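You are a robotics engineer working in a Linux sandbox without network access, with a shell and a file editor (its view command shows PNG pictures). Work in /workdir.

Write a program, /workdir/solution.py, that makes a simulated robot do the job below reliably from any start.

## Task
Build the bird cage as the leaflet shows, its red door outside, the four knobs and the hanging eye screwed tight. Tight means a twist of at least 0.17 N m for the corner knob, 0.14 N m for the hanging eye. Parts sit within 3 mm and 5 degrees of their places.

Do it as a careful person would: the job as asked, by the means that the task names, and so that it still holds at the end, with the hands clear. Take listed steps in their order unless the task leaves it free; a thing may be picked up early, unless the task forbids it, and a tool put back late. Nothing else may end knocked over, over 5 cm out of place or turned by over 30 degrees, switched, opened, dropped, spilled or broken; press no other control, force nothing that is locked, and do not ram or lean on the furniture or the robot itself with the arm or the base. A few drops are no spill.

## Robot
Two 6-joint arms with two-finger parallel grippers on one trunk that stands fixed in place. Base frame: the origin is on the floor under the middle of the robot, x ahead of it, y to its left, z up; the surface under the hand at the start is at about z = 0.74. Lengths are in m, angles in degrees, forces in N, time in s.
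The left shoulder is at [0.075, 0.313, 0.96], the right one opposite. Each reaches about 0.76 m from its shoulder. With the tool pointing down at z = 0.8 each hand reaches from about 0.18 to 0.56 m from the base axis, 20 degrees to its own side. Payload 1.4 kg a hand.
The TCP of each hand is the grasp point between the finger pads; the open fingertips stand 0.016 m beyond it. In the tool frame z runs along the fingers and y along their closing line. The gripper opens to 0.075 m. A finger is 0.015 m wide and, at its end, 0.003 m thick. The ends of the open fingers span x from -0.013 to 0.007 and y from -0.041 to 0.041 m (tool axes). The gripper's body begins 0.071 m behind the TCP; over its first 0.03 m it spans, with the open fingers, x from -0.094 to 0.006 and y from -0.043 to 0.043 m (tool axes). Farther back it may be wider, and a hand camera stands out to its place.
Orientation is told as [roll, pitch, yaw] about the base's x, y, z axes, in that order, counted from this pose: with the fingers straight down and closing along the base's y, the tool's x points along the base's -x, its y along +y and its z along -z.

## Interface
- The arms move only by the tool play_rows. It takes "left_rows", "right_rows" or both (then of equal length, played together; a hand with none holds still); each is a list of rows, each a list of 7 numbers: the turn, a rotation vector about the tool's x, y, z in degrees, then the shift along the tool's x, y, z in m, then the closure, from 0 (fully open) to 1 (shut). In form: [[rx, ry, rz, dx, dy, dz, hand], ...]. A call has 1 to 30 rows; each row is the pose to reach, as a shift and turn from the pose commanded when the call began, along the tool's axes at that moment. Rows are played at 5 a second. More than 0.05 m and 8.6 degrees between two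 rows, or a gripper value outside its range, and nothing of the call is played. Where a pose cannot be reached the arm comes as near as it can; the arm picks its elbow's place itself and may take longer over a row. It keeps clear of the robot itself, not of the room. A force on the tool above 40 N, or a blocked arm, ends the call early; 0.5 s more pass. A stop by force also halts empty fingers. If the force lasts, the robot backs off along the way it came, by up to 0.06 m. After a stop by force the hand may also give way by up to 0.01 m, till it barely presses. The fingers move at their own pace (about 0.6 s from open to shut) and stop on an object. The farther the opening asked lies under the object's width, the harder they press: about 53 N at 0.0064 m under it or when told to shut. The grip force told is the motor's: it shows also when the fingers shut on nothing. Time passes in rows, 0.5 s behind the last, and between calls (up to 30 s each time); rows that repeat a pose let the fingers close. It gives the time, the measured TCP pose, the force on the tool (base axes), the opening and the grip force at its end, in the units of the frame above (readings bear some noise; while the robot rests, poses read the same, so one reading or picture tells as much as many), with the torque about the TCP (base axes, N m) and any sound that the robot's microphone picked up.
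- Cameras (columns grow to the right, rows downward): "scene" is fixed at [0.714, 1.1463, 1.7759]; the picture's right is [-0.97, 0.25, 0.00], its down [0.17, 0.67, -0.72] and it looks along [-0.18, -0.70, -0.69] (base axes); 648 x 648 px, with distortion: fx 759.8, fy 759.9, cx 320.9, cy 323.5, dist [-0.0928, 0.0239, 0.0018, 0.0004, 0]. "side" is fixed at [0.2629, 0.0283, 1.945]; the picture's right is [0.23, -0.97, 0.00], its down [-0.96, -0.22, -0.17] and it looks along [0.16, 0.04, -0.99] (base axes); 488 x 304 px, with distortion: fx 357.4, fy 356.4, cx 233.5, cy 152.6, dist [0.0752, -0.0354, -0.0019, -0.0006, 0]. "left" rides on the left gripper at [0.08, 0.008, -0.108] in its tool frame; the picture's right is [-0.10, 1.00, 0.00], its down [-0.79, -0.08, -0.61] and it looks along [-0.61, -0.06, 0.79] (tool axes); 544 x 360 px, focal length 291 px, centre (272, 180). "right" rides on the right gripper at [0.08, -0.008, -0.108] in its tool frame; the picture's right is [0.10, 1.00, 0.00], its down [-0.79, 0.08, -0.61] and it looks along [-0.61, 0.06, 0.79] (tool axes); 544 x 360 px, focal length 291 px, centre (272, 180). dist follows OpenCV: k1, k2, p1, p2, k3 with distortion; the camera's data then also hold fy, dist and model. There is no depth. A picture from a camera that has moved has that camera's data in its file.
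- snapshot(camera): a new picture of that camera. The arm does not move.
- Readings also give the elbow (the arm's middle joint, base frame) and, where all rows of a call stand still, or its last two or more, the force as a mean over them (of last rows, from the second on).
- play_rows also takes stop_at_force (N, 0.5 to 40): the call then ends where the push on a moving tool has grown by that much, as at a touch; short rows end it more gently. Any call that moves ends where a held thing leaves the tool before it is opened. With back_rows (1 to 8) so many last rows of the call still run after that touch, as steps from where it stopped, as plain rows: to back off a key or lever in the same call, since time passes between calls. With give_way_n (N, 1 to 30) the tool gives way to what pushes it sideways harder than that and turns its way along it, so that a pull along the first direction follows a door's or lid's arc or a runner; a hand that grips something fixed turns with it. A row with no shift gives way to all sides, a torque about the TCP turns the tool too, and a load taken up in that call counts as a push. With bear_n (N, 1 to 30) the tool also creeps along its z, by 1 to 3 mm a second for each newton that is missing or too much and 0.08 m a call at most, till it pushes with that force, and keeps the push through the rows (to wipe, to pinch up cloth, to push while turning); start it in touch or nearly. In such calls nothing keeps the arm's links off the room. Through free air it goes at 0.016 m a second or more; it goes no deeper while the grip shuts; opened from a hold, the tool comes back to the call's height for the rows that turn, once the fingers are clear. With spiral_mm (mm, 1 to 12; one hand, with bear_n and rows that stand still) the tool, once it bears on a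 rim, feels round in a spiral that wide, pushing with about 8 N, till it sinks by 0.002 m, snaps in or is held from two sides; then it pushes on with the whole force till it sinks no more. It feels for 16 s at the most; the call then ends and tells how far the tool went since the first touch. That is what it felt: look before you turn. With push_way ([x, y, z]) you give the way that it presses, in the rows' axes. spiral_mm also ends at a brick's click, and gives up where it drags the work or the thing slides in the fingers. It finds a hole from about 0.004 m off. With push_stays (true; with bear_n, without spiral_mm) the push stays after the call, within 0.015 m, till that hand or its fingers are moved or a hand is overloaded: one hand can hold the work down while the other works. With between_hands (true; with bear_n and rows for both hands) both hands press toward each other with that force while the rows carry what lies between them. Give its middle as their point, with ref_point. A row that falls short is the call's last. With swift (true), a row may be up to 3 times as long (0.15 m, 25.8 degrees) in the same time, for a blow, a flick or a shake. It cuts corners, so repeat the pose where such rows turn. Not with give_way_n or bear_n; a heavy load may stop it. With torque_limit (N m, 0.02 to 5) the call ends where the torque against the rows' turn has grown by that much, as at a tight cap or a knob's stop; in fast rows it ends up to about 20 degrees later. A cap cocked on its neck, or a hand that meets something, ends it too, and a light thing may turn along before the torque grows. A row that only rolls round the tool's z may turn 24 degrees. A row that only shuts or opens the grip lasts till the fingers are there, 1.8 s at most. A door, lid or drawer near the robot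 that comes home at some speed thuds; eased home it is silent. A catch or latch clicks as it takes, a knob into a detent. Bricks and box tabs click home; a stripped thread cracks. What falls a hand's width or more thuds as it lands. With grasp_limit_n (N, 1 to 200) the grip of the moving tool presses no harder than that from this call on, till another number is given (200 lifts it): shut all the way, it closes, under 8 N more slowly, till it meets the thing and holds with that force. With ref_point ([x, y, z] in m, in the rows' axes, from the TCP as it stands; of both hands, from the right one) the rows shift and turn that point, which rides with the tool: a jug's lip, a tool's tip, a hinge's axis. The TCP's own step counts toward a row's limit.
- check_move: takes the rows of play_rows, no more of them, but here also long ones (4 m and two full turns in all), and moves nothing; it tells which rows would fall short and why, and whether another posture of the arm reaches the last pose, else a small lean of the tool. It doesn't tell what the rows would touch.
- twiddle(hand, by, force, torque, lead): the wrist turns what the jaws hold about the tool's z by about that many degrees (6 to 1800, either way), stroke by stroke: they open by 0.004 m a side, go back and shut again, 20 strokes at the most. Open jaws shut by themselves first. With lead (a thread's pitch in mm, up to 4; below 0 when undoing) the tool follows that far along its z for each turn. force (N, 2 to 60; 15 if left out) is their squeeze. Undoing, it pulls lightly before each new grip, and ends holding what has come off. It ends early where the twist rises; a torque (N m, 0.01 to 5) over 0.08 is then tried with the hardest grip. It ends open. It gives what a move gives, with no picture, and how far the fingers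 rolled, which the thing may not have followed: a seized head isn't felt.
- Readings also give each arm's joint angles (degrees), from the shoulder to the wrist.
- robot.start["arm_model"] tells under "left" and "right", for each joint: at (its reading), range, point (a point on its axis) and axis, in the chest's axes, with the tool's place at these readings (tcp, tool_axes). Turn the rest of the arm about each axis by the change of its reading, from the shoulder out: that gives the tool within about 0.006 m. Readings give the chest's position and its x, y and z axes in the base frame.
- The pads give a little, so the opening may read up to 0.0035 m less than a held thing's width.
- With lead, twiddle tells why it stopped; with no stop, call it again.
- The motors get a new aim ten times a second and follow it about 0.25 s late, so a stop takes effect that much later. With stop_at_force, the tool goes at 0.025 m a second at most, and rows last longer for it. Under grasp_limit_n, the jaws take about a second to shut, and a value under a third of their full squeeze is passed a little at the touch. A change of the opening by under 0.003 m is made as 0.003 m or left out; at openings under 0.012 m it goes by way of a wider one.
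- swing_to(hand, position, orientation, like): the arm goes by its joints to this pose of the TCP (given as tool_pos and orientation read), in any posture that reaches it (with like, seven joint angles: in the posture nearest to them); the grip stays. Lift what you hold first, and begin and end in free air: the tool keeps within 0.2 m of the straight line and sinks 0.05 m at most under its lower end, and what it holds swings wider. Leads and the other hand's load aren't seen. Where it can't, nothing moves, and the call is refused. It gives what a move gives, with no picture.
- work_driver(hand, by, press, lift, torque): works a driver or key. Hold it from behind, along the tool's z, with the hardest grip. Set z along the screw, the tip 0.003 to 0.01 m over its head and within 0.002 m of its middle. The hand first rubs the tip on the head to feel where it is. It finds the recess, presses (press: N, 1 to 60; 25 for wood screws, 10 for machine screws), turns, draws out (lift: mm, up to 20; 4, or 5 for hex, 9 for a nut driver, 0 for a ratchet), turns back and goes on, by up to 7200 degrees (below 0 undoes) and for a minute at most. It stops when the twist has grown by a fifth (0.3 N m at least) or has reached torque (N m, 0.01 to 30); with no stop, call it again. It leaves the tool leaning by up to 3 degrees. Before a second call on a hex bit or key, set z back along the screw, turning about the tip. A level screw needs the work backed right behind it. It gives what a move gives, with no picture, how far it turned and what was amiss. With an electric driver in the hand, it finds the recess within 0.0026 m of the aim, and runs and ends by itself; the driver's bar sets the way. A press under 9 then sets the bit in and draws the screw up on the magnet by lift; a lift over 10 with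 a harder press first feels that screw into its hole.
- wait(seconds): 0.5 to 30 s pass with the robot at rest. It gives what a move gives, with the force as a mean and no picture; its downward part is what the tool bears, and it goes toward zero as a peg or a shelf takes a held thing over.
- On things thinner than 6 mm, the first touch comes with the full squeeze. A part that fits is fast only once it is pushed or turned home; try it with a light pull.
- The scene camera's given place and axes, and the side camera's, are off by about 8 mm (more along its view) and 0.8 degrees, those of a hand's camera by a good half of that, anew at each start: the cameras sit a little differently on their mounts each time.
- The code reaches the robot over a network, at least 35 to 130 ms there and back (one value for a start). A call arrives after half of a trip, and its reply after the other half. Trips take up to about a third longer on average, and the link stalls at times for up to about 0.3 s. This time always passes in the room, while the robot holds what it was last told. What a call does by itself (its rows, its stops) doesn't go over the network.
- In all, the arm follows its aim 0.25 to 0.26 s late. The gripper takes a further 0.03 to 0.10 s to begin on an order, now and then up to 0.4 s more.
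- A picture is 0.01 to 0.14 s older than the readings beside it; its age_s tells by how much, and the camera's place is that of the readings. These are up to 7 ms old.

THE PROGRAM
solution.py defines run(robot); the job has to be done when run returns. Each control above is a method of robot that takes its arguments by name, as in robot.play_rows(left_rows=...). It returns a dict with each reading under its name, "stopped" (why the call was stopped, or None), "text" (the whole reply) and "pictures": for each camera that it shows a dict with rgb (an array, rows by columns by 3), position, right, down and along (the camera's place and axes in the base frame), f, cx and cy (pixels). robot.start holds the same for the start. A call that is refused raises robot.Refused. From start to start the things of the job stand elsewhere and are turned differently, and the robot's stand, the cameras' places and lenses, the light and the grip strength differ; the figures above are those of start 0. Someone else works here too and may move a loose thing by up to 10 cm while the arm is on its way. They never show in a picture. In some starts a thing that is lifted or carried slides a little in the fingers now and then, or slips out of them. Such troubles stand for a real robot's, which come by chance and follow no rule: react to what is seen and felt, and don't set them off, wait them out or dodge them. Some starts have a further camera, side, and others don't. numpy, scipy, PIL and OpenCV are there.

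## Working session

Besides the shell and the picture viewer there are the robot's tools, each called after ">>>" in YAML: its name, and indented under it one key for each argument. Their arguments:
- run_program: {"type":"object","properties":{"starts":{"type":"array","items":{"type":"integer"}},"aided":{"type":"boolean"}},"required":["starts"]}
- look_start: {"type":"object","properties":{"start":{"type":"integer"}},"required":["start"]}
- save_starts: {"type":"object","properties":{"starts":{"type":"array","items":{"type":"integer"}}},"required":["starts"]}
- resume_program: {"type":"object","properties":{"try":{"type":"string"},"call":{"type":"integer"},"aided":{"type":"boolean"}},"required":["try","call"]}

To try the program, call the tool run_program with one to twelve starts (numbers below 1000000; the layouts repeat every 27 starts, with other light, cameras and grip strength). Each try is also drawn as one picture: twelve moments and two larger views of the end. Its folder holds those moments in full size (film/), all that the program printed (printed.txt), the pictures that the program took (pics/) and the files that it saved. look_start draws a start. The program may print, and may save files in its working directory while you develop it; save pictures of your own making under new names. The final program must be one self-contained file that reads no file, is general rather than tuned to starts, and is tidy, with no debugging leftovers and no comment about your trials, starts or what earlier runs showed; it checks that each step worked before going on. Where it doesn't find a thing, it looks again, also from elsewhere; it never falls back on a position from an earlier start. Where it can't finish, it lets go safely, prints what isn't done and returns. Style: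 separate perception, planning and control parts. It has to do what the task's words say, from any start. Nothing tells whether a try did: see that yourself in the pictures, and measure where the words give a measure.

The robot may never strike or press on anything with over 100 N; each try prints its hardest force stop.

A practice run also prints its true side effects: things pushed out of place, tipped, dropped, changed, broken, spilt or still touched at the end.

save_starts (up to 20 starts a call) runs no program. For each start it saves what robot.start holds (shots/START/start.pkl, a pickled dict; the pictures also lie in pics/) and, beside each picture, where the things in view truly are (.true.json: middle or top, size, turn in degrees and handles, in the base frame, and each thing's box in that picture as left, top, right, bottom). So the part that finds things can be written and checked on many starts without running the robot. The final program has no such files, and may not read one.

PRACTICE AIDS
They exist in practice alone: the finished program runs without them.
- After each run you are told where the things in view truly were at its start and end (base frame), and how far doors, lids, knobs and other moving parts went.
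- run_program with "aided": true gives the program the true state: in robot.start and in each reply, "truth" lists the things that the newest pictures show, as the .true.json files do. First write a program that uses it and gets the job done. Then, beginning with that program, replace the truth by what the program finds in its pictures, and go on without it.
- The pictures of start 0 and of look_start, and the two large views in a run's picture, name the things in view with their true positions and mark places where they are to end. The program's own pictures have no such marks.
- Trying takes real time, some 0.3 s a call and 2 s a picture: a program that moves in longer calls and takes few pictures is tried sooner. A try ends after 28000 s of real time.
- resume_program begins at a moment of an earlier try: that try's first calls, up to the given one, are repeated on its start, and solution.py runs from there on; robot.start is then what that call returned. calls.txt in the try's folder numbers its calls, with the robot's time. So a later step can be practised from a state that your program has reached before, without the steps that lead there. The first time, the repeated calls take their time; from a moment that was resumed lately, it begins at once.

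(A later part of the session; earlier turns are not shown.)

```bash
cd /workdir/dev; cat ../src/h_plan.py | head -c 29000
```

```text
# ---------------------------------------------------------------------------- planning

SWEEP = np.array([0.45, 0.45, 0.35, 0.25, 0.2, 0.12])  # how far the hand goes per radian of each joint
MARGIN, ELBOW_ROOM, STANDOFF, FAR = 0.014, 0.01, 0.05, 0.05
NO_LOAD, BULKY = np.zeros((0, 4)), 100  # a load is a list of balls


class Trouble(Exception):
    """A step did not go as it should."""


class NoWay(Trouble):
    """No chain of holds takes a thing to its place."""


def other(hand):
    return HANDS[hand == "left"]


def travel(a, b):
    return np.linalg.norm((a - b) * SWEEP, axis=-1)


def carried(kind, T):
    """The balls that enclose a part at the pose T."""
    return np.column_stack([apply(T, kind.balls[:, :3]), kind.balls[:, 3]])


def lowest(poses, balls):
    """How far down balls reach that ride on each of some poses."""
    return functools.reduce(np.minimum, (poses[..., 2, :] @ (*ball[:3], 1) - ball[3] for ball in balls))


def backed(tool, distance):
    return tool @ pose(-distance * EZ)


def line(start, end, count):
    """Poses that go evenly from one to another."""
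    return np.array([nudge(start, gap(end, start) * share) for share in np.linspace(0, 1, count)])


def slid(kind, T, point, shift):
    """The pose that a part on the table slides to from T when one of its points is taken along by a shift."""
    for step in [shift / 6] * 6:
        x, y, _ = point - apply(T, kind.middle)
        T = shifted(turned(T, rot_z((x * step[1] - y * step[0]) / (x * x + y * y + 0.3 * kind.radius ** 2)), point), step)
        point = point + step
    return T


class Space:
    """The solids, and the balls of an arm, that something has to keep clear of."""

    def __init__(self, placed, centres=np.zeros((0, 3)), radii=np.zeros(0)):
        self.placed, self.centres, self.radii, self.tried = placed, centres, radii, {}
        corners = np.array([apply(T, (s.lo + s.hi + CORNERS * (s.hi - s.lo)) / 2) for s, T in placed]).reshape(-1, 8, 3)
        self.lo, self.hi, self.into = corners.min(1), corners.max(1), [inv(T) for _, T in placed]

    def gaps(self, centres, radii, far=FAR):
        """For each row of balls the least gap, as far as it is under the given distance."""
        points, radii = centres.reshape(-1, 3), np.tile(radii, len(centres))
        least, reach = np.full(len(points), far), radii[:, None] + far
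        lo, hi = points - reach, points + reach
        for i in np.flatnonzero(((self.lo < hi.max(0)) & (self.hi > lo.min(0))).all(1)):
            near = np.flatnonzero(((lo < self.hi[i]) & (hi > self.lo[i])).all(1))
            if len(near):
                least[near] = np.minimum(least[near], self.placed[i][0].distance(apply(self.into[i], points[near])) - radii[near])
        if len(self.centres):
            near = np.flatnonzero(((lo < self.centres.max(0) + 0.05) & (hi > self.centres.min(0) - 0.05)).all(1))
            least[near] = np.minimum(least[near], (cdist(points[near], self.centres) - self.radii).min(1) - radii[near])
        return least.reshape(len(centres), -1).min(1)

    def clearance(self, arm, q, opening, load=NO_LOAD, far=FAR, own=True):
        """For rows of joint angles, how far an arm and its load are from the rest and from each other."""
        centres, radii = arm.body(q, opening, load)
        links, hand = np.flatnonzero(arm.link < 3), np.r_[len(arm.link) - 9, len(radii) - len(load):len(radii):5]
        apart = np.linalg.norm(centres[:, links, None] - centres[:, None, hand], axis=3) - radii[links, None] - radii[hand]
        return np.minimum(self.gaps(centres, radii, far), apart.min((1, 2)) if own else far)


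# A place for a part, how far above and beside it the part is free, and the pose that it topples into from there.
Site = collections.namedtuple("Site", "pose lift kind aside rest", defaults=(0.0, None))


class Planner:
    """Finds free paths, and chains of holds that take a part from where it is to where it should be."""

    def __init__(self, world):
        self.world, self.rng, self.surveyed, self.reserved = world, np.random.default_rng(2), False, []
        self.tried = collections.defaultdict(list)

    def space(self, without=(), arm=None, poses=None):
        """All that is known but some things, and with one of the arms, as it stands or at given joint angles."""
        holders = (self.world.room, self.world.tools.get(arm))
        placed = [(thing.kind.shape, thing.pose()) for thing in self.world.solids()
                  if thing.line()[-1].parent in holders and not any(one in without for one in thing.line())]
        placed.append((STAND, np.eye(4)))
        if self.world.things["table"].known:
            placed.append((SURROUNDS, self.world.things["table"].pose()))
        if not self.surveyed:
            placed.append((UNSEEN, np.eye(4)))
        if arm is None:
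            return Space(placed)
        tool = self.world.tools[arm]
        centres, radii = tool.arm.body(tool.joints() if poses is None else poses, tool.opening)
        radii = 1.15 * radii + ELBOW_ROOM * (np.arange(len(radii)) < len(tool.arm.balls))
        return Space(placed, centres.reshape(-1, 3), np.tile(radii, len(centres)))

    def load(self, hand):
        thing = self.world.held(hand)
        return carried(thing.kind, thing.local) if thing else NO_LOAD

    def effort(self, hand, q):
        """A cost that grows toward the joints' limits and is infinite beyond them."""
        room = joint_room(q - self.world.tools[hand].errors[0]) / DEG
        stretch = np.maximum(q[..., 1] - 25 * DEG, 0) / (50 * DEG)
        return np.where(room > 3, 1.5 * np.exp(-(np.maximum(room, 3) - 3) / 5) + stretch, np.inf)

    def path(self, hand, goal):
        """Joint angles between which the arm can go straight to get to the goal, or None."""
        tool, space, load = self.world.tools[hand], self.space(arm=other(hand)), self.load(hand)
        ends = np.array([tool.joints(), goal])
        tight = space.clearance(tool.arm, ends, tool.opening, load)
        margin = wanted = MARGIN + (0.012 if len(load) > BULKY else 0)

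        def free_share(a, b):
            q = np.linspace(a, b, int(travel(a, b) / 0.012) + 2)
            need = np.minimum(wanted, (tight - 0.002 + 0.2 * travel(q[:, None], ends)).min(1))
            for first in range(0, len(q), 8):
                touching = space.clearance(tool.arm, q[first:first + 8], tool.opening, load, wanted + MM) < need[first:first + 8]
                if touching.any():
                    return 0.8 * max(first + touching.argmax() - 1, 0) / len(q)
            return 1.0

        if free_share(*ends) == 1:
            return ends
        for count, wanted in ((250, margin), (200, 0.7 * margin), (400, 0.5 * margin)):
            way = joined(ends, self.waypoints(hand, ends, count), free_share)
            if way is not None:
                return straightened(way, free_share)
        return None

    def waypoints(self, hand, ends, count):
        """Joint angles to try a path through: above and round its ends, and scattered between them."""
        arm = self.world.tools[hand].arm
        steps = [(0, 0, z) for z in (0.06, 0.13, 0.2, 0.3, 0.03)] + [(-0.05, 0, 0.02), (0, 0.06, 0.02), (0, -0.06, 0.02)]
        near = [shifted(T, step) for step in steps for T in arm.forward(ends)]
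        near += [backed(T, distance) for T in arm.forward(ends) for distance in (0.04, 0.09)]
        between = ends[0] + (ends[1] - ends[0]) * self.rng.choice((0, 0.2, 0.4, 0.6, 0.8, 1), (count, 1))
        between += self.rng.uniform(0.1, 1, (count, 1)) * (self.rng.normal(size=(count, 6)) * (15, 12, 14, 16, 14, 18)
                                                           + (0, -20, 0, -14, 0, 0)) * DEG
        nodes = np.vstack([arm.inverse(np.array(near)), between])
        return nodes[np.isfinite(self.effort(hand, nodes))]

    def site(self, thing, T, least=0.03, aside=0.0):
        """A site at the pose T, with the lift that frees the part from what stands round it."""
        balls, lifts = carried(thing.kind, T), np.arange(least, 0.24, 0.01)
        gaps = self.space([thing]).gaps(balls[:, :3] + aside + lifts[:, None, None] * EZ, balls[:, 3], 0.018)
        return Site(T, lifts[np.argmax(gaps - (0.02 if len(balls) > BULKY else 0.12) * lifts)], "seat", aside)

    def reach(self, hand, grasps, sites):
        """The cost of each grasp at each site, as far as the joints and the table allow it."""
        arm = self.world.tools[hand].arm
        tools = np.array([site.pose for site in sites]) @ np.array([grasp.tool for grasp in grasps])[:, None]
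        lifts = np.broadcast_to([site.lift for site in sites], tools.shape[:2])
        balls = np.vstack([arm.balls[arm.link == 6], arm.finger[:2]])
        cost = np.where(lowest(tools, balls) > TABLE_Z, 0.0, np.inf)
        for back, up in ((0, 0), (0, 1), (STANDOFF, 0)):
            open_ = np.isfinite(cost)
            poses = backed(tools[open_], back)
            poses[:, 2, 3] += up * lifts[open_]
            cost[open_] = np.maximum(cost[open_], self.effort(hand, arm.inverse(poses)))
        return cost

    def access(self, space, hold, site):
        """A cost for the tightness of going to a grasp at a site and lifting from it; infinite where it touches."""
        arm, grasp = self.world.tools[hold.hand].arm, hold.grasp
        tool = site.pose @ grasp.tool
        key = hold.hand, grasp.opening, site.lift, tuple(np.rint(tool[:3] * ((40, 40, 40, 700),)).ravel())
        if key not in space.tried:
            near = space.clearance(arm, arm.inverse(line(tool, backed(tool, STANDOFF), 4)), grasp.opening, far=0.015).min()
            if near > 0.002 and site.lift:
                q = arm.inverse(line(tool, shifted(tool, site.lift * EZ), int(site.lift / 0.025) + 2)[1:])
                near = min(near, space.clearance(arm, q, grasp.width, far=0.015).min())
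            space.tried[key] = 1.5 * math.exp(-(near - 0.002) / 0.004) if near > 0.002 else math.inf
        return space.tried[key]

    def passing(self, space, giver, taker, site):
        """Whether one hand can take a part from the other at a site."""
        for mover, still in ((taker, giver), (giver, taker)):
            arm = self.world.tools[still.hand].arm
            centres, radii = arm.body(arm.inverse(site.pose @ still.grasp.tool), still.grasp.width)
            if self.access(Space(space.placed, centres[0], radii * 1.1 + 0.002), mover, site) == math.inf:
                return False
        return True

    def choices(self, grasps, sites):
        """All holds that reach one of the sites, with their costs there."""
        holds, costs = [], []
        for hand in HANDS:
            cost = self.reach(hand, grasps, sites) + np.array([grasp.cost for grasp in grasps])[:, None]
            chosen = np.flatnonzero(np.isfinite(cost).any(1))
            holds += [Hold(hand, grasps[i]) for i in chosen]
            costs.append(cost[chosen])
        return holds, np.vstack(costs)

    def table(self, holds, sites):
        """The cost of each hold at each site."""
        cost = np.empty((len(holds), len(sites)))
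        for hand in {hold.hand for hold in holds} if sites else ():
            rows = [i for i, hold in enumerate(holds) if hold.hand == hand]
            cost[rows] = self.reach(hand, [holds[i].grasp for i in rows], sites)
        return cost

    def staleness(self, thing, holds):
        """A cost for each hold that is like one with which the thing was to be picked up before."""
        return np.array([[sum(2.5 * math.exp(-np.sum(((hold.grasp.tool - old.grasp.tool)[:3] * (1, 1, 1, 30)) ** 2))
                              for old in self.tried[thing] if old.hand == hold.hand)] for hold in holds]).reshape(-1, 1)

    def route(self, thing, goals, liking=0.0, makeshifts=None, most=math.inf):
        """The legs of the cheapest way for a thing to one of the goal sites, each a hold and the site it leads to.

        With makeshifts, a function that makes grasps for a thing as it lies, the way has a single leg."""
        space, start, held = self.space([thing]), self.site(thing, thing.pose()), isinstance(thing.parent, Tool)
        access = functools.cache(lambda hold, k: self.access(space, hold, goals[k] if k >= 0 else start) if k >= 0 or not held else 0)
        firsts, first_costs = ([self.world.hold(thing)], np.zeros((1, 1))) if held else self.choices(
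            makeshifts(thing) if makeshifts else thing.kind.grasps, [start])
        first_costs += self.staleness(thing, firsts)
        totals, best = first_costs + self.table(firsts, goals) + liking, (most, None)
        for i, k in zip(*np.unravel_index(np.argsort(totals, axis=None), totals.shape)):
            if totals[i, k] >= best[0] - 0.2 or len(space.tried) > 4000:
                break
            if access(firsts[i], -1) < math.inf and totals[i, k] + access(firsts[i], -1) + access(firsts[i], k) < best[0]:
                best = totals[i, k] + access(firsts[i], -1) + access(firsts[i], k), [(firsts[i], goals[k])]
        if best[0] > 6 and not makeshifts:
            entries = self.usable(firsts, first_costs, lambda hold, k: access(hold, -1))
            best = min(best, self.relay(thing, space, entries, goals, liking, access), key=lambda option: option[0])
        log("route", thing.name, round(best[0], 1), show(best[1]))
        if best[1] is None:
            raise NoWay(f"there is no way to bring the {thing.name} to its place")
        self.tried[thing] += [] if held else [best[1][0][0]]
        return best[1]

    def usable(self, holds, costs, access):
        """A varied choice of the holds that are free at a site, with their costs."""
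        found, tries = {}, collections.Counter()
        order = np.argsort(costs + self.rng.uniform(0, 2.5, costs.shape), axis=None)
        for i, k in zip(*np.unravel_index(order[:np.isfinite(costs).sum()], costs.shape)):
            hold = holds[i]
            if hold not in found and tries[hold.hand] < 500:
                tries[hold.hand] += 1
                if access(hold, k) < math.inf:
                    found[hold] = costs[i, k] + access(hold, k)
                    tries[hold.hand] += 9
        return found

    def relay(self, thing, space, entries, goals, liking, access):
        """The cost and the legs of the cheapest chain of holds from an entry to a goal, changing on the table or between the hands."""
        if not entries:
            return math.inf, None
        kind, rests = thing.kind, self.resting_sites(thing, thing.kind.stands)
        airs, drops = self.air_sites(thing, space) if kind.radius < 0.15 else [], [self.leaning(thing, site) for site in rests]
        lasts, last_costs = self.choices(kind.grasps, goals)
        holds = [*entries, *self.usable(lasts, last_costs + liking, access)]
        for sites in [[site for site in rests if abs(site.pose[2, 2] - rest[2, 2]) < 0.1][:20] for rest in kind.stands] + [airs[::40]]:
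            spare = self.choices(kind.grasps, sites)[0] if sites else []
            holds += [spare[i] for i in self.rng.permutation(len(spare))[:100]]
        holds = list(dict.fromkeys(holds))
        at_drop, at_rest, in_air, at_goal = (self.table(holds, sites) for sites in (drops, rests, airs, goals))
        n, own = len(holds), np.array([hold.grasp.cost for hold in holds])
        costs = np.full((n + 2, n + 2), np.inf)
        costs[n, :n] = [entries.get(hold, np.inf) + 0.01 for hold in holds]
        free = functools.cache(lambda i, k, letting_go: self.access(space, holds[i], (drops if letting_go else rests)[k]) < 1.2)
        by_table = soft_least(at_drop, at_rest) + 3
        by_air = soft_least(in_air, in_air) + self.hands_apart(holds) + (9 if kind.radius < 0.035 else 3.5)
        at_goal += liking + 0.01
        checked = set()
        for _ in range(1500):
            costs[:n, :n], costs[:n, n + 1] = np.minimum(by_table, by_air) + own, at_goal.min(1)
            way, legs = shortest(costs, n, n + 1), []
            if way is None:
                break
            last, k = way[-2], at_goal[way[-2]].argmin()
            if (last, k) not in checked:
                for k in np.argsort(at_goal[last])[:8]:
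                    at_goal[last, k] += access(holds[last], k) if (last, k) not in checked and at_goal[last, k] < math.inf else 0
                    checked.add((last, k))
                continue
            for i, j in zip(way[1:-2], way[2:-1]):
                links, both, sites = ((by_table, at_drop[i] + at_rest[j], drops) if by_table[i, j] < by_air[i, j]
                                      else (by_air, in_air[i] + in_air[j], airs))
                site = next((sites[m] for m in np.argsort(both)[:min(6, np.isfinite(both).sum())] if (
                    free(i, m, True) and free(j, m, False) if sites is drops else self.passing(space, holds[i], holds[j], sites[m]))), None)
                if site is None:
                    links[i, j] = np.inf
                    links[i] += 0.1
                    links[:, j] += 0.1
                    break
                legs.append((holds[i], site))
            else:
                return costs[way[:-1], way[1:]].sum(), legs + [(holds[last], goals[k])]
        return math.inf, None

    def carriage(self, thing, goals):
        """A hold for each hand, and the poses through which the two carry a heavy thing level to one of the goals."""
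        space, start, kind, options = self.space([thing]), thing.pose(), thing.kind, []
        for goal, lift in itertools.product(goals, (0.035, 0.055, 0.09, 0.13)):
            way = np.array([start, *line(shifted(start, lift * EZ), shifted(goal, lift * EZ), 9), goal])
            gaps = space.gaps(np.array([apply(T, kind.balls[:, :3]) for T in way[1:-1]]), kind.balls[:, 3])
            if gaps.min() < 0.004 or any(option[2][-1] is goal and option[3] > MARGIN for option in options):
                continue
            for (a, left, centres), (b, right, others) in itertools.product(*(self.bearers(hand, thing, way) for hand in HANDS)):
                one, two = left.grasp.centre[:2], right.grasp.centre[:2]
                if np.linalg.norm(one - two) > 0.1 and min(cdist(*pair).min() for pair in zip(centres, others)) > 0.12:
                    cost = a + b + 15 * np.linalg.norm(one + two) + 10 * lift + 8 * math.exp(-gaps.min() / 0.006)
                    options.append((cost, (left, right), [start, way[1], way[-2], goal], gaps.min()))
        if not options:
            raise NoWay(f"the hands cannot carry the {thing.name} to its place")
        log("carriage", *min(options, key=lambda option: option[0])[::3])
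        return min(options, key=lambda option: option[0])[1:3]

    def bearers(self, hand, thing, way):
        """A few holds for each rod with which a hand can follow the base's way; each with its cost and the arm's balls on the way."""
        arm, space, found, tries = self.world.tools[hand].arm, self.space([thing]), [], collections.Counter()
        ends = [(Space(space.placed + [(thing.kind.shape, T)]), Site(T, 0.0, "table")) for T in (way[0], way[-1])]
        costs = self.reach(hand, thing.kind.grasps, [Site(T, 0.0, "air") for T in way]).max(1)
        for i in np.argsort(costs + self.rng.uniform(0, 0.5, len(costs)))[:np.isfinite(costs).sum()]:
            hold = Hold(hand, thing.kind.grasps[i])
            rod = tuple(hold.grasp.centre[:2])
            tries[rod] += 1
            if tries[rod] < 60:
                q, cost = arm.inverse(way @ hold.grasp.tool), costs[i] + sum(self.access(near, hold, site) for near, site in ends)
                if cost < math.inf and space.clearance(arm, q, hold.grasp.opening).min() > 0.01:
                    found.append((cost, hold, arm.body(q, hold.grasp.opening)[0][:, :len(arm.balls)]))
                    tries[rod] += 12
        return found

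    def low_poses(self, thing, scatter, opening, slope):
        """Free poses of a tool that an arm can reach, with its fingers low round a thing and their closing line at most so steep."""
        arm, points, space = self.world.tools["left"].arm, apply(thing.pose(), thing.kind.points), self.space([thing])
        palm = arm.balls[arm.link == 6]
        for _ in range(25):
            pitch, yaw, roll = self.rng.uniform(-1, 1, (3, 40000)) * ((1.25,), (math.pi,), (math.pi,))
            R = turns(2, yaw) @ turns(1, pitch) @ TOOL_DOWN @ turns(2, roll)
            tools = np.tile(np.eye(4), (len(R), 1, 1))
            tools[:, :3, :3], tools[:, :3, 3] = R, points.mean(0) - 0.006 * R[:, :, 2]
            tools = tools[np.abs(R[:, 2, 1]) < slope]
            tools[:, :2, 3] += self.rng.uniform(-scatter, scatter, (len(tools), 2))
            for balls, floor in ((arm.fingers(opening), points[:, 2].min()), (palm, TABLE_Z)):
                tools[:, 2, 3] += np.maximum(floor + 0.003 - lowest(tools, balls), 0)
            tools = tools[tools[:, 2, 3] < points[:, 2].max() + 0.008]
            tools = tools[np.isfinite([self.effort(hand, tool.arm.inverse(tools)) for hand, tool in self.world.tools.items()]).any(0)]
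            if len(tools):
                centres = palm[:, :3] @ tools[:, :3, :3].transpose(0, 2, 1) + tools[:, None, :3, 3]
                yield from tools[space.gaps(centres, palm[:, 3], 0.003) > 0.002]

    def rough_grasps(self, thing):
        """Grasps that take a thing as it lies, wherever the pads meet it at two places that face each other."""
        kind, arm, found = thing.kind, self.world.tools["left"].arm, []
        for tool in itertools.islice(self.low_poses(thing, kind.radius / 2, min(2 * kind.radius + 0.01, FULL_OPENING), 0.4), 7000):
            tool = inv(thing.pose()) @ tool
            points = apply(inv(tool), kind.points)
            x, y, z = points.T
            swept = (x < 0.006) & (x > 0.88 * z - 0.0175) & (z < 0.014)
            bitten = swept & (z < 0.010)
            if bitten.mean() > 0.15 and np.ptp(y[swept]) - 0.002 < np.ptp(y[bitten]) < FULL_OPENING - 0.009:
                width, middle, slope = np.ptp(y[bitten]), (y[bitten].max() + y[bitten].min()) / 2, abs(thing.pose()[2] @ tool[:, 1])
                spots = [points[bitten & (k * (y - middle) > width / 2 - MM) & (k * kind.normals @ tool[:3, 1] > 0.85)] for k in PAIR]
                tool, askew = tool @ pose(middle * EY), cdist(*(spot[:, ::2] for spot in spots)).min(initial=1) / width
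                hold = pinch(apply(tool, 0.006 * EZ) / MM, tool[:3, 1], width / MM, force=30, flat=None)
                grasp = Grasp(tool, hold, width + 0.018, 4 * slope + 60 * abs(x.mean()) + 20 * width + 2 * (1 - bitten.mean()))
                fingers = arm.fingers(grasp.opening)
                if askew < 0.25 and (kind.shape.distance(apply(tool, fingers[:, :3])) > fingers[:, 3] + 0.002).all():
                    found.append(grasp)
        return found or kind.grasps

    def shoves(self, thing):
        """Pushes that the shut fingers can give a thing: the tool's first pose, its shift, and the pose that the thing slides to."""
        kind, fingers, table = thing.kind, self.world.tools["left"].arm.fingers(0.0), self.world.things["table"]
        points, space = apply(thing.pose(), kind.points[::3]), self.space([thing, table])
        for tool in self.low_poses(thing, kind.radius + 0.015, 0.0, 1.0):
            balls = apply(tool, fingers[:, :3])
            gaps = cdist(balls, points) - fingers[:, 3:]
            i, j = np.unravel_index(gaps.argmin(), gaps.shape)
            toward = unit(points[j] - balls[i])
            if 0.003 < gaps[i, j] < 0.008 and toward[2] > -0.85:
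                way, length = rot_z(self.rng.uniform(-0.5, 0.5)) @ unit(toward * (1, 1, 0)), self.rng.uniform(0.02, 0.06)
                end = slid(kind, thing.pose(), points[j], length * way)
                if (space.gaps(carried(kind, end)[None, :, :3], kind.balls[:, 3])[0] > 0
                        and (np.abs(apply(inv(table.pose()) @ end, kind.middle)) < table.kind.shape.hi - 0.05)[:2].all()):
                    yield tool, (length + gaps[i, j] / (toward @ way)) * way, end

    def shove(self, thing):
        """The hold, the shift and the thing's last pose for the push that leaves it easiest to take, also if it goes less far."""
        options, space, start, kind = list(itertools.islice(self.shoves(thing), 1200)), self.space([thing]), thing.pose(), thing.kind
        costs = np.zeros(len(options))
        for share in (0.65, 1) if options else ():
            sites = [Site(nudge(start, share * gap(end, start)), 0.03, "table") for _, _, end in options]
            odds = sum(np.exp(-self.reach(hand, kind.grasps[::len(kind.grasps) // 300 or 1], sites)).sum(0) for hand in HANDS)
            x, y, _ = np.array([apply(site.pose, kind.middle) for site in sites]).T
            costs += 50 * np.maximum(np.hypot(x - 0.06, np.abs(y) - 0.3), 0.45) - np.log1p(odds)
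        for i in np.argsort(costs):
            tool, shift, end = options[i]
            grasp = Grasp(inv(start) @ tool, pinch(kind.middle / MM, EY, 0), 0.0, 0.0)
            stops = [Site(shifted(start, share * shift), 0.03, "table") for share in (0, 0.5, 1)]
            for hold in (Hold(hand, grasp) for hand in HANDS):
                if self.reach(hold.hand, [grasp], stops).max() < 3 and all(self.access(space, hold, stop) < math.inf for stop in stops):
                    log("shove", len(options), round(odds[i], 1), show([(hold, stops[0])]), shift * 1000, mm(gap(end, start)))
                    return hold, shift, end
        raise NoWay(f"no hand gets behind the {thing.name}")

    def hands_apart(self, holds):
        """For each pair of holds a cost for the nearness of the hands; infinite for the same hand or where they meet."""
        arm = self.world.tools["left"].arm
        shapes = [np.vstack([arm.balls[arm.link == 6], arm.fingers(hold.grasp.opening)[::2]]) for hold in holds]
        centres = np.array([apply(hold.grasp.tool, balls[:, :3]) for hold, balls in zip(holds, shapes)])
        radii, left = shapes[0][:, 3], np.array([hold.hand == "left" for hold in holds])
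        cost = np.full((len(holds), len(holds)), np.inf)
        for i in np.flatnonzero(left) if not left.all() else ():
            gaps = (cdist(centres[~left].reshape(-1, 3), centres[i]) - radii).min(1).reshape(-1, len(radii)) - radii
            cost[i, ~left] = cost[~left, i] = np.where(gaps.min(1) > 0.005, 3 * np.exp(-gaps.min(1) / 0.008), np.inf)
        return cost

    def resting_sites(self, thing, rests, count=400):
        """Free places on the table where the thing can be set down in one of some resting poses."""
        kind, table = thing.kind, self.world.things["table"]
        if not rests:
            return []
        space = Space(self.space([thing, table]).placed + (self.reserved if kind is not KINDS["base"] else []))
        places = self.rng.uniform((0.28, -0.55, -math.pi), (0.64, 0.65, math.pi), (4000, 3))
        poses = np.array([flat_pose(*place) @ rests[self.rng.integers(len(rests))] for place in places])
        balls = kind.balls[self.rng.permutation(len(kind.balls))[:60]]
        centres = balls[:, :3] @ poses[:, :3, :3].transpose(0, 2, 1) + poses[:, None, :3, 3]
        inside = (np.abs(apply(inv(table.pose()), centres)) < table.kind.shape.hi - 0.025)[..., :2].all((1, 2))
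        centres[..., 2] = np.maximum(centres[..., 2], TABLE_Z + 0.012)
        poses = poses[inside][space.gaps(centres[inside], balls[:, 3] * 0, 0.031) > 0.03][:count]
        if len(kind.balls) > len(balls) and len(poses):
            poses = poses[space.gaps(np.array([apply(T, kind.balls[:, :3]) for T in poses]), kind.balls[:, 3], 0.016) > 0.015]
        return [Site(T, 0.04, "table") for T in poses]

    def leaning(self, thing, site):
        """For a round part that is to stand at a site, a site where it is let go on its rim and topples upright."""
        if not thing.kind.swings or tilt_of(site.pose) > 0.1:
            return site
        way, lean = rot_z(self.rng.uniform(0, 2 * math.pi)) @ EX, self.rng.choice((0, 12, 20, 20, 26)) * DEG
        rim = site.pose[:3, 3] + thing.kind.shape.half[0, 0] * way
        return site._replace(pose=turned(site.pose, rot(lean * np.cross(EZ, way)), rim), rest=site.pose)

    def in_reach(self, thing, T):
        """Whether a hand gets at a thing at the pose T when the cage stands in its place."""
        site, space = Site(T, 0.04, "table"), Space(self.space([thing, self.world.things["base"]]).placed + self.reserved)
        holds, costs = self.choices(thing.kind.grasps, [site])
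        order = np.argsort(costs[:, 0] + self.rng.uniform(0, 2.5, len(holds)))
        return any(self.access(space, holds[i], site) < 1.1 for i in order[:500])

    def air_sites(self, thing, space, count=700):
        """Free places in the air, between the arms, for a handover."""
        kind, sites = thing.kind, []
        upright = Rotation.from_rotvec(self.rng.normal(size=(count // 2, 3)) * 0.3) * Rotation.from_euler(
            "z", self.rng.uniform(0, 2 * math.pi, count // 2))
        for R in np.concatenat
```

```bash
cd /workdir/dev; cat ../src/h_plan.py | tail -c +29001; cat ../src/e_kit.py
```

```text
e([upright.as_matrix(), Rotation.random(count, self.rng).as_matrix()]):
            middle = self.rng.uniform((0.33, -0.12, 0.88), (0.55, 0.12, 1.15))
            if space.gaps(middle[None, None], np.array([kind.radius]))[0] > 0.03:
                sites.append(Site(pose(middle - R @ kind.middle, R), 0.0, "air"))
        return sites

    def strokes(self, thing, T, yaw=None):
        """The best hold for screwing a part that sits at the pose T, the turn about its axis to begin at, and the turn to make.

        With a yaw, the stroke begins there or half a turn from there, and may be short."""
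        space, options, step = self.space([thing]), [], 10 * DEG
        angles = (yaw or 0.0) - np.arange(36) * step
        sites = [Site(T @ pose(R=rot_z(angle)), 0.0, "seat") for angle in angles]
        grasps = [Grasp(shifted(grasp.tool, 0.002 * EZ), grasp.hold, grasp.opening, 0.0) for grasp in thing.kind.grasps
                  if grasp.hold is thing.kind.pinches[0] and grasp.tool[2, 2] < -0.2 and grasp.tool[:3, 1] @ grasp.across > 0
                  and grasp.opening == grasp.width + grasp.hold[5][0]]
        choices = list(itertools.product(range(36), thing.kind.swings) if yaw is None else itertools.product((0, 18), range(20, 91, 10)))
        for hand in HANDS:
            arm = self.world.tools[hand].arm
            for grasp, costs in zip(grasps, self.reach(hand, grasps, sites)):
                near = np.flatnonzero(costs < 2)
                if len(near):
                    gaps = space.clearance(arm, arm.inverse(np.array([sites[k].pose @ grasp.tool for k in near])), grasp.opening)
                    costs[near] += np.where(gaps > 0.0015, np.exp(-gaps / 0.002), np.inf)
                for first, count in choices:
                    worst = costs[(first + np.arange(count // 10 + 1)) % 36].max()
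                    if worst < 2:
                        options.append((worst + 200 / count + grasp.tool[2, 2], Hold(hand, grasp), angles[first], count * DEG))
        if not options:
            raise Trouble(f"no hand can turn the {thing.name}")
        return min(options, key=lambda option: option[0])[1:]

    def views(self, hand, target, distances, space, count=1500, wanted=80):
        """Joint angles, the nearest first, at which a hand's camera has a free sight of a point."""
        tool, mount = self.world.tools[hand], self.world.cameras[hand].local
        heading, dip, roll, distance = self.rng.uniform((-2.6, 0.15, -1.0, distances[0]), (2.6, 1.5, 1.0, distances[1]), (count, 4)).T
        R = turns(2, heading - math.pi / 2) @ turns(0, -math.pi / 2 - dip) @ turns(2, roll)
        cameras = np.tile(np.eye(4), (count, 1, 1))
        cameras[:, :3, :3], cameras[:, :3, 3] = R @ rot_x(-15 * DEG), target - R[:, :, 2] * distance[:, None]
        q = tool.arm.inverse(cameras @ inv(mount))
        cost = self.effort(hand, q) * 0.3 + np.nan_to_num(travel(q, tool.joints()))
        order, free = np.argsort(cost)[:np.isfinite(cost).sum()], []
        for first in range(0, len(order), 100):
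            part = order[first:first + 100]
            free += list(part[space.clearance(tool.arm, q[part], tool.opening, self.load(hand)) > 0.02])
            if len(free) > wanted:
                break
        return q[free], cameras[free]


def soft_least(first, second):
    """For each pair of a row from one table and a row from another, about the least sum of their costs in one column."""
    odds = np.exp(-3 * first).astype(np.float32) @ np.exp(-3 * second).astype(np.float32).T
    with np.errstate(divide="ignore"):
        return np.maximum(-np.log(odds).astype(float) / 3 + 1, 0)


def joined(ends, samples, free_share):
    """Grows a tree of free legs from each of two ends toward the samples; gives the way by which the trees meet, or None."""
    trees = [[[end]] for end in ends]

    def grow(tree, target):
        branch = min(tree, key=lambda branch: travel(branch[-1], target))
        share = free_share(branch[-1], target)
        if share:
            tree.append(branch + [branch[-1] + share * (target - branch[-1])])
        return share

    for sample, side in itertools.product(samples, (0, 1)):
        if grow(trees[side], sample) and grow(trees[1 - side], trees[side][-1][-1]) == 1:
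            return np.array(trees[0][-1] + trees[1][-1][-2::-1])
    return None


def straightened(way, free_share):
    """Cuts the corners of a way where that is free."""
    nodes = np.vstack([np.linspace(a, b, 3, endpoint=False) for a, b in zip(way, way[1:])] + [way[-1:]])
    costs, sound = travel(nodes[:, None], nodes) + 0.04, {(k, k + 1) for k in range(len(nodes))}
    while True:
        chosen = shortest(costs, 0, len(nodes) - 1)
        leg = next((leg for leg in zip(chosen, chosen[1:]) if leg not in sound), None)
        if leg is None:
            return nodes[chosen]
        if free_share(*nodes[list(leg)]) == 1:
            sound.add(leg)
        else:
            costs[leg] = np.inf


def shortest(costs, start, end):
    """The nodes on the cheapest way through a table of costs, or None."""
    distances, before = csgraph.dijkstra(np.where(np.isfinite(costs), costs, 0), indices=start, return_predecessors=True)
    way = [end]
    while np.isfinite(distances[end]) and way[0] != start:
        way.insert(0, before[way[0]])
    return way if np.isfinite(distances[end]) else None


# ---------------------------------------------------------------------------- geometry: the kit

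PAIR = (-1, 1)
QUADRANTS = tuple(itertools.product(PAIR, PAIR))


def base_shape():
    shape = Shape().box((-115, 115), (-85, 85), (2.5, 15), WOOD, bevel=2.5).box((-105, 105), (-75, 75), (0, 2.5), WOOD, edges=False)
    for k in PAIR:
        shape.box((-89.7, 89.7), (60 * k, 80.2 * k), (15, 23.4), WOOD, bevel=1.5)
        shape.box((89.7 * k, 110 * k), (-59.7, 59.7), (15, 23.4), WOOD, bevel=1.5)
    for k, j in QUADRANTS:
        shape.tube((100 * k, 70 * j, 15), (100 * k, 70 * j, 196), 2.1, BRASS, rims=False)
    return shape


def tray_shape():
    shape = Shape().box((-85.8, 85.8), (-55.8, 55.8), (0, 4.5), GREEN)
    for k in PAIR:
        shape.box((-89, 89), (55.8 * k, 59 * k), (0, 16.4), GREEN).box((85.8 * k, 89 * k), (-55.8, 55.8), (0, 16.4), GREEN)
        shape.tube((28 * k, 22 * k, 4.5), (28 * k, 22 * k, 26), 9.7, GREEN, 6.6)
        shape.tube((60 * k, -31 * k, 4.5), (60 * k, -31 * k, 11.1), 20.1, GREEN, 16.9)
    return shape


def cup_shape():
    return Shape().tube((0, 0, 0), (0, 0, 30), 16, YELLOW, 13.7).tube((0, 0, 0), (0, 0, 2), 13.7, YELLOW, edges=False)


def perch_shape():
    return Shape().tube((0, 0, 0), (0, 0, 73), 5, CANE).tube((-30, 0, 73), (30, 0, 73), 6, CANE)


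def post_shape():
    shape = Shape().box((-6.5, 6.5), (-6.5, 6.5), (0, 160), DARK)
    for k, j in QUADRANTS:
        shape.box((3.3 * k, 10 * k), (3.3 * j, 10 * j), (0, 160), DARK, bevel=1.5)
    return shape


def bar_places(count):
    return (np.arange(count) - (count - 1) / 2) * 12.06


def panel_shape(half, bars, gateway=0.0):
    shape, inner = Shape(), half - 8.3
    for k in PAIR:
        shape.box((inner * k, half * k), (-3, 3), (0, 151.4), WOOD)
    for z in ((0, 11.3), (74.5, 79.7), (138, 151.4)):
        shape.box((-inner, inner), (-3, 3), z, WOOD)
    for x in bar_places(bars):
        shape.tube((x, 0, 79.7 if abs(x) < gateway else 11.3), (x, 0, 138), 1.3, CANE, rims=False, edges=False)
    return shape


def doorway_shape():
    shape = panel_shape(93, 13, 30).box((-27.2, 27.2), (-11.3, -3), (1, 11.2), WOOD)
    for k in PAIR:
        shape.box((22.3 * k, 30.7 * k), (-3, 3), (11.3, 74.5), WOOD)
        shape.box((27.2 * k, 32 * k), (-8.9, -3), (1, 61), WOOD).box((22 * k, 32 * k), (-11.3, -8.9), (1, 61), WOOD)
    return shape


def door_shape():
    shape = Shape().box((-19, 19), (-2.1, 2.1), (0, 8.2), RED).box((-19, 19), (-2.1, 2.1), (50, 66), RED)
    for k in PAIR:
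        shape.box((19 * k, 26 * k), (-2.1, 2.1), (0, 66), RED)
    for x in (-9.5, 0, 9.5):
        shape.tube((x, 0, 8.2), (x, 0, 50), 1.3, CANE, rims=False)
    return shape.box((-6.8, 6.8), (-22, -2.1), (52, 65), RED)


def roof_shape():
    shape = Shape().box((-51.3, 51.3), (-7.5, 7.5), (36.6, 53), WOOD).tube((0, 0, 53), (0, 0, 63), 2.1, BRASS, rims=False)
    for k in PAIR:
        shape.box((-115, 115), (58 * k, 85 * k), (0, 7.3), WOOD).box((88 * k, 115 * k), (-58, 58), (0, 7.3), WOOD)
        for share in np.linspace(-1, 1, 13):
            shape.tube((81 * share, 60 * k, 7), (48 * share, 6 * k, 38), 1.4, CANE, rims=False, edges=False)
        for share in np.linspace(-1, 1, 8):
            shape.tube((90 * k, 48 * share, 7), (50 * k, 5 * share, 38), 1.4, CANE, rims=False, edges=False)
    for k, j in QUADRANTS:
        shape.tube((100 * k, 70 * j, 7.3), (100 * k, 70 * j, 7.35), 3.1, HOLE)
    return shape


def knob_shape():
    shape = Shape().tube((0, 0, 0), (0, 0, 15.2), 12, DARK).tube((0, 0, 15.2), (0, 0, 17.7), 9, DARK, edges=False)
    return shape.tube((0, 0, 17.7), (0, 0, 24), 4.5, DARK, edges=False).ball((0, 0, 24.5), 5.6, DARK)


def eye_shape():
    shape = Shape().tube((0, 0, 0), (0, 0, 9.5), 10, BRASS).tube((0, 0, 9.5), (0, 0, 12.5), 6.5, BRASS, edges=False)
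    angles = np.arange(17) * math.pi / 8
    ring = np.stack([14.3 * np.sin(angles), 0 * angles, 28.3 + 14.3 * np.cos(angles)], 1)
    for a, b in zip(ring, ring[1:]):
        shape.tube(a, b, 2.1, BRASS, rims=False)
    return shape


def rack_shape():
    """The rack, seen from the long panel's slot."""
    shape = Shape().box((-290.6, 30), (-110.3, 185.8), (0, 8), PINE)
    for (x, half), (k, j) in itertools.product(((0, 93), (-60, 93), (-120, 63), (-180, 63)), QUADRANTS):
        shape.box((x + 3.7 * j, x + 10.5 * j), ((half - 9.5) * k, (half + 2) * k), (8, 48), PINE)
    for x in (-120, -200):
        shape.tube((x, 148, 8), (x, 148, 24.3), 12.2, PINE, 6.4)
    for y in (85, 28.3, -28.3, -85):
        shape.tube((-250, y, 8), (-250, y, 48), 2, BRASS, edges=False)
    for k, j in QUADRANTS:
        shape.box((2.9 * j - 20, 9.7 * j - 20), (146.2 + 16.5 * k, 146.2 + 28 * k), (8, 32), PINE)
    return shape


def table_shape():
    return Shape().box((-350, 350), (-600, 600), (-25, 0), TABLE)


def leaflet_shape():
    return Shape().box((0, 306), (-211, 211), (-1, 0), PAPER, rot_y(-60 * DEG))


def pinch(centre, across, width, cost=0.0, force=53, gaps=(30, 12), flat=True, depths=(0, 5, 10)):
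    """A place to hold a part (mm): where the pads meet it, their closing line, the gaps to come in with, how far beyond the TCP."""
    return np.array(centre, float) * MM, unit(across), width * MM, cost, force, np.array(gaps) * MM, flat, np.array(depths) * MM


def around(count):
    return [(math.cos(a), math.sin(a), 0) for a in np.arange(count) * math.pi / count]


def panel_pinches(half, bars):
    rails = [pinch((x, 0, 144), EY, 6, abs(x) / 60, gaps=(24, 14)) for x in np.linspace(12 - half, half - 12, 7)]
    stiles = [pinch(((half - 5) * k, 0, z), EY, 6, 1.5, gaps=(24, 14)) for k in PAIR for z in (130, 77)]
    span = 3 if bars % 2 else 4
    return rails + stiles + [pinch((0, 0, z), EX, 12.06 * (span - 1) + 2.6, 2.0, 30, (5,), False) for z in (122, 104)]


class Grasp:
    """The tool's pose in a part's frame, with the pinch that it makes."""

    def __init__(self, tool, hold, opening, cost):
        self.tool, self.opening, self.cost = tool, min(opening, FULL_OPENING), cost
        self.centre, self.across, self.width, _, self.force, _, self.flat, *_ = self.hold = hold

    def fills(self, opening):
        """Whether the part is between fingers that are shut to this opening."""
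        return max(self.width - 0.0045, self.width / 4) < opening < self.width + 0.003


Hold = collections.namedtuple("Hold", "hand grasp")


class Kind:
    """A sort of part: its shape, its symmetry, the ways it can lie, the ways to hold it and the strokes to screw it by."""

    def __init__(self, shape, folds=1, ups=(EZ,), stands=0, pinches=(), swings=()):
        self.shape, self.pinches, self.swings = shape.done(), pinches, swings
        self.twins = [pose(R=rot_z(2 * math.pi * k / folds)) for k in range(folds)]
        self.middle = (shape.lo + shape.hi) / 2
        self.radius = np.linalg.norm(shape.hi - shape.lo) / 2
        self.points, self.normals, self.materials, self.area = shape.skin(1500, np.random.default_rng(0))
        self.rests = [self.resting(align(up, EZ)) for up in ups]
        self.stands = self.rests[:stands]

    def resting(self, R):
        """The pose in which the part, turned by R, lies on the plane z = 0 with its middle over the origin."""
        return pose(-(R @ self.middle) * (1, 1, 0) - (self.points @ R[2]).min() * EZ, R)

    def balls(self):
        return self.shape.cover(min(0.015, self.radius / 2.5))

    def grasps(self):
        """Every pinch from every side from which the hand gets at it without touching the part."""
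        hand, found = Kinematics("left"), []
        for hold in self.pinches:
            centre, across, width, cost, _, gaps, _, depths = hold
            palm = hand.balls[hand.link == 6]
            balls = np.vstack([hand.fingers(width + gaps[-1]), hand.fingers(width + 0.004), palm + (0, 0, 0, 0.004),
                               palm * (1, -1, 1, 1) + (0, 0, 0, 0.004)])
            for angle, flip, depth in itertools.product(np.arange(24) * 15 * DEG, PAIR, depths):
                tool = pose(centre, align(EY, across * flip) @ rot_y(angle)) @ pose(-depth * EZ)
                if (self.shape.distance(apply(tool, balls[:, :3])) > balls[:, 3]).all():
                    found += [Grasp(tool, hold, width + slack, cost + 30 * abs(depth - 0.003) + 25 * (gaps[0] - slack))
                              for slack in gaps]
        return found

    def nearest_twin(self, T, other):
        """Of the poses that look the same as T, the one that is turned least from another."""
        return max((T @ twin for twin in self.twins), key=lambda U: np.trace(U[:3, :3].T @ other[:3, :3]))


FLAT = (EY, -EY)
KINDS = {
    "table": Kind(table_shape()),
    "leaflet": Kind(leaflet_shape()),
    "rack": Kind(rack_shape()),
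    "base": Kind(base_shape(), 2, stands=1, pinches=[
        pinch((100 * k, 70 * j, z), across, 4.2, flat=False, gaps=(26,), depths=(2,))
        for k, j in QUADRANTS for z in (70, 110, 150) for across in around(8)]),
    "tray": Kind(tray_shape(), 2, stands=1, pinches=[
        pinch((28 * k, 22 * k, 19), across, 19.4, flat=False, gaps=(22,), depths=(0, 4, 7))
        for k in PAIR for across in around(12)]),
    "cup": Kind(cup_shape(), 24, (EZ, EX), 1, [pinch((0, 0, 21), across, 32, 0, 18, (26, 12), False)
                                                   for across in around(12)]),
    "perch": Kind(perch_shape(), 2, (EZ, *FLAT), pinches=[
        pinch((0, 0, 73), EY, 12, gaps=(24, 12)), pinch((0, 0, 73), EX, 60, 0.3, gaps=(15,))] + [
        pinch((0, 0, 52), across, 10, 0.6, flat=False, gaps=(24, 12)) for across in around(6)]),
    "post": Kind(post_shape(), 4, (EZ, EX), pinches=[
        pinch((0, 0, z), across, 20, abs(z - 125) / 100, gaps=(26, 14)) for z in (80, 105, 125, 145) for across in (EX, EY)] + [
        pinch((0, 0, z), (1, k, 0), 28.3, 0.5 + abs(z - 125) / 100, flat=False, gaps=(22, 12)) for z in (80, 105, 125, 145) for k in PAIR]),
    "short": Kind(panel_shape(63, 8), 2, (EZ, EY), pinches=panel_pinches(63, 8)),
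    "long": Kind(panel_shape(93, 13), 2, (EZ, EY), pinches=panel_pinches(93, 13)),
    "doorway": Kind(doorway_shape(), 1, (EZ, EY, (0, -1, 0.1)), pinches=panel_pinches(93, 13)),
    "door": Kind(door_shape(), 1, ((0, math.sin(69 * DEG), math.cos(69 * DEG)), *FLAT), 1, [
        pinch((0, -14, 59), EX, 14, gaps=(22, 12))] + [pinch((0, 0, z), EX, 52, 0.4, 35, (20, 12)) for z in (14, 33, 56)] + [
        pinch((x, 0, z), EY, 4, 0.8, gaps=(20,)) for x, z in ((0, 5), (-21, 33), (21, 33), (-18, 58), (18, 58))]),
    "roof": Kind(roof_shape(), 2, stands=1, pinches=[pinch((x, 0, 47), EY, 15, abs(x) / 60, gaps=(20,)) for x in (-24, 0, 24)] + [
        pinch((0, 0, 60.5), across, 4.8, 2.0, flat=False, gaps=(20,)) for across in around(6)]),
    "knob": Kind(knob_shape(), 24, (EZ, EX), 2, [
        pinch((0, 0, 9), across, 23.6, flat=False, gaps=(22, 13, 7), depths=(7, 10.5)) for across in around(12)], range(30, 151, 10)),
    "eye": Kind(eye_shape(), 2, (EZ, (0, 1, -0.2)), 2, [
        pinch((0, 0, 28.3), EY, 4.2, gaps=(42, 22), depths=(0,)),
        pinch((0, 0, 28.3), EX, 32.8, 1.5, flat=False, gaps=(22, 12), depths=(0, 5))] + [
        pinch((0, 0, 5), across, 20, 0.3, flat=False, gaps=(22, 13, 7), depths=(7, 10.5)) for across in around(12)], (90,)),
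}


def slot(x, y, z, yaw=0):
    return flat_pose(x * MM, y * MM, yaw * DEG, z * MM)


# Where the rack keeps its parts.
SLOTS = {"long": slot(0, 0, 8, -90), "doorway": slot(-60, 0, 8, -90), "short 1": slot(-180, 0, 8, -90), "short 2": slot(-120, 0, 8, -90),
         "perch 1": slot(-200, 148, 8, -90), "perch 2": slot(-120, 148, 8, -90), "post 1": slot(-250, -85, 8),
         "post 2": slot(-250, -28.3, 8), "post 3": slot(-250, 28.3, 8), "post 4": slot(-250, 85, 8)}
TABLE_FROM_RACK = slot(5, -265, 0)
SHELF = [slot(-150, 0, 51, yaw) @ pose(R=rot_x(-90 * DEG)) @ pose(-0.075 * EZ) for yaw in (0, 180)]
FULL_RACK = Kind(functools.reduce(lambda shape, name: shape.include(KINDS[name.split()[0]].shape, SLOTS[name]), SLOTS, rack_shape()))
# Where the parts belong: in the base's frame, with the doorway on its -y side; the door in the doorway's frame.
SEATS = {"tray": [slot(0, 0, 15)], "cup": [slot(60 * k, -31 * k, 19) for k in PAIR],
         "perch": [slot(28 * k, 22 * k, 19, 90) for k in PAIR], "post": [slot(100 * k, 70 * j, 15) for k, j in QUADRANTS],
         "short": [slot(100 * k, 0, 23, 90) for k in PAIR], "long": [slot(0, 70, 23)], "doorway": [slot(0, -70, 23)],
         "door": [slot(0, -5.9, 11.2)], "roof": [slot(0, 0, 175)], "eye": [slot(0, 0, 228)],
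         "knob": [slot(100 * k, 70 * j, 182.3) for k, j in QUADRANTS]}
# A part's way into its seat: the heights above it where its guide and its thread begin, the side that it comes from, and how far
# over its guide it is clear of the cage.
HEADROOM = 0.03
Way = collections.namedtuple("Way", "mouth thread aside headroom", defaults=(0.0, np.zeros(3), HEADROOM))
WAYS = {"tray": Way(0.0084), "cup": Way(0.0071), "perch": Way(0.022), "post": Way(0.181), "door": Way(0.0498, aside=-0.015 * EY),
        "roof": Way(0.021), "knob": Way(0.0137, 0.0065), "eye": Way(0.010, 0.006),
        **dict.fromkeys(("short", "long", "doorway"), Way(0.152, headroom=0.045))}
TWISTS, SCREW_GRIPS, PITCH = {"knob": 0.17, "eye": 0.14}, {"knob": 28, "eye": 22}, 0.001
CAGE, CAGE_YAW = Shape().box((-115, 115), (-85, 85), (0, 215), WOOD).done(), -110 * DEG
# The table's block with the walls behind it, in the table's frame; the robot's stand; all that may stand on the table.
SURROUNDS = (Shape().box((-350, 350), (-600, 600), (-700, -25), TABLE).box((350, 450), (-900, 900), (-700, 900), TABLE)
             .box((-900, 450), (-700, -600), (-700, 900), TABLE).done())
STAND = (Shape().box((-130, 160), (-460, 460), (0, 860), BLACK).tube((-50, 0, 0), (-50, 0, 1900), 50, BLACK)
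         .tube((60, 300, 0), (60, 300, 895), 58, BLACK).tube((60, -300, 0), (60, -300, 895), 58, BLACK).done())
UNSEEN = Shape().box((240, 1000), (-900, 900), (0, 945), TABLE).box((700, 1000), (-900, 900), (0, 1030), TABLE).done()
```

>>> run_program:
  starts: [108]

```text
start 108: the program ran to its end; ended at 4086 s after 1580 calls; force stops 1, the hardest at 40 N; side effects: none; picture: runs/042_start108/film.png
truly, at the start (base frame, m): cage base middle [0.56, 0.186, 0.838], turned 28.0 degrees; cage floor insert middle [0.395, -0.085, 0.753], turned -90.0 degrees; short cage panel middle [0.45, 0.43, 0.823], turned -90.0 degrees; short cage panel middle [0.51, 0.43, 0.823], turned -90.0 degrees; doorway cage panel middle [0.565, 0.43, 0.823], turned -90.0 degrees; long cage panel middle [0.63, 0.43, 0.823], turned -90.0 degrees; cage door middle [0.57, 0.566, 0.753], turned 143.0 degrees; corner post middle [0.38, 0.515, 0.828], turned -90.0 degrees; corner post middle [0.38, 0.458, 0.828], turned -90.0 degrees; corner post middle [0.38, 0.401, 0.828], turned -90.0 degrees; corner post middle [0.38, 0.344, 0.828], turned -90.0 degrees; perch middle [0.43, 0.578, 0.787], turned -90.0 degrees; seed cup middle [0.476, -0.306, 0.755], turned 52.0 degrees; perch middle [0.51, 0.578, 0.787], turned -90.0 degrees; seed cup middle [0.376, -0.309, 0.755], turned 93.0 degrees; cage roof middle [0.565, -0.113, 0.771], turned -87.0 degrees
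truly, at the end (base frame, m): cage base middle [0.386, 0.0, 0.838], turned 65.0 degrees; cage floor insert middle [0.386, -0.001, 0.768], turned 66.0 degrees; short cage panel middle [0.427, 0.09, 0.838], turned 155.0 degrees; short cage panel middle [0.345, -0.092, 0.838], turned 155.0 degrees; doorway cage panel middle [0.318, 0.031, 0.838], turned -115.0 degrees; long cage panel middle [0.45, -0.03, 0.838], turned -115.0 degrees; cage door middle [0.308, 0.035, 0.808], turned -115.0 degrees; corner post middle [0.364, 0.12, 0.835], turned -115.0 degrees; corner post middle [0.281, -0.062, 0.835], turned 154.0 degrees; corner post middle [0.492, 0.062, 0.835], turned 155.0 degrees; corner post middle [0.408, -0.121, 0.835], turned 155.0 degrees; perch middle [0.394, -0.035, 0.798], turned 155.0 degrees; seed cup middle [0.439, 0.042, 0.774], turned 79.0 degrees; perch middle [0.377, 0.034, 0.798], turned 155.0 degrees; seed cup middle [0.333, -0.042, 0.774], turned -157.0 degrees; cage roof middle [0.386, 0.001, 0.946], turned -115.0 degrees
The cage is built; its knobs and its eye are tight.
```

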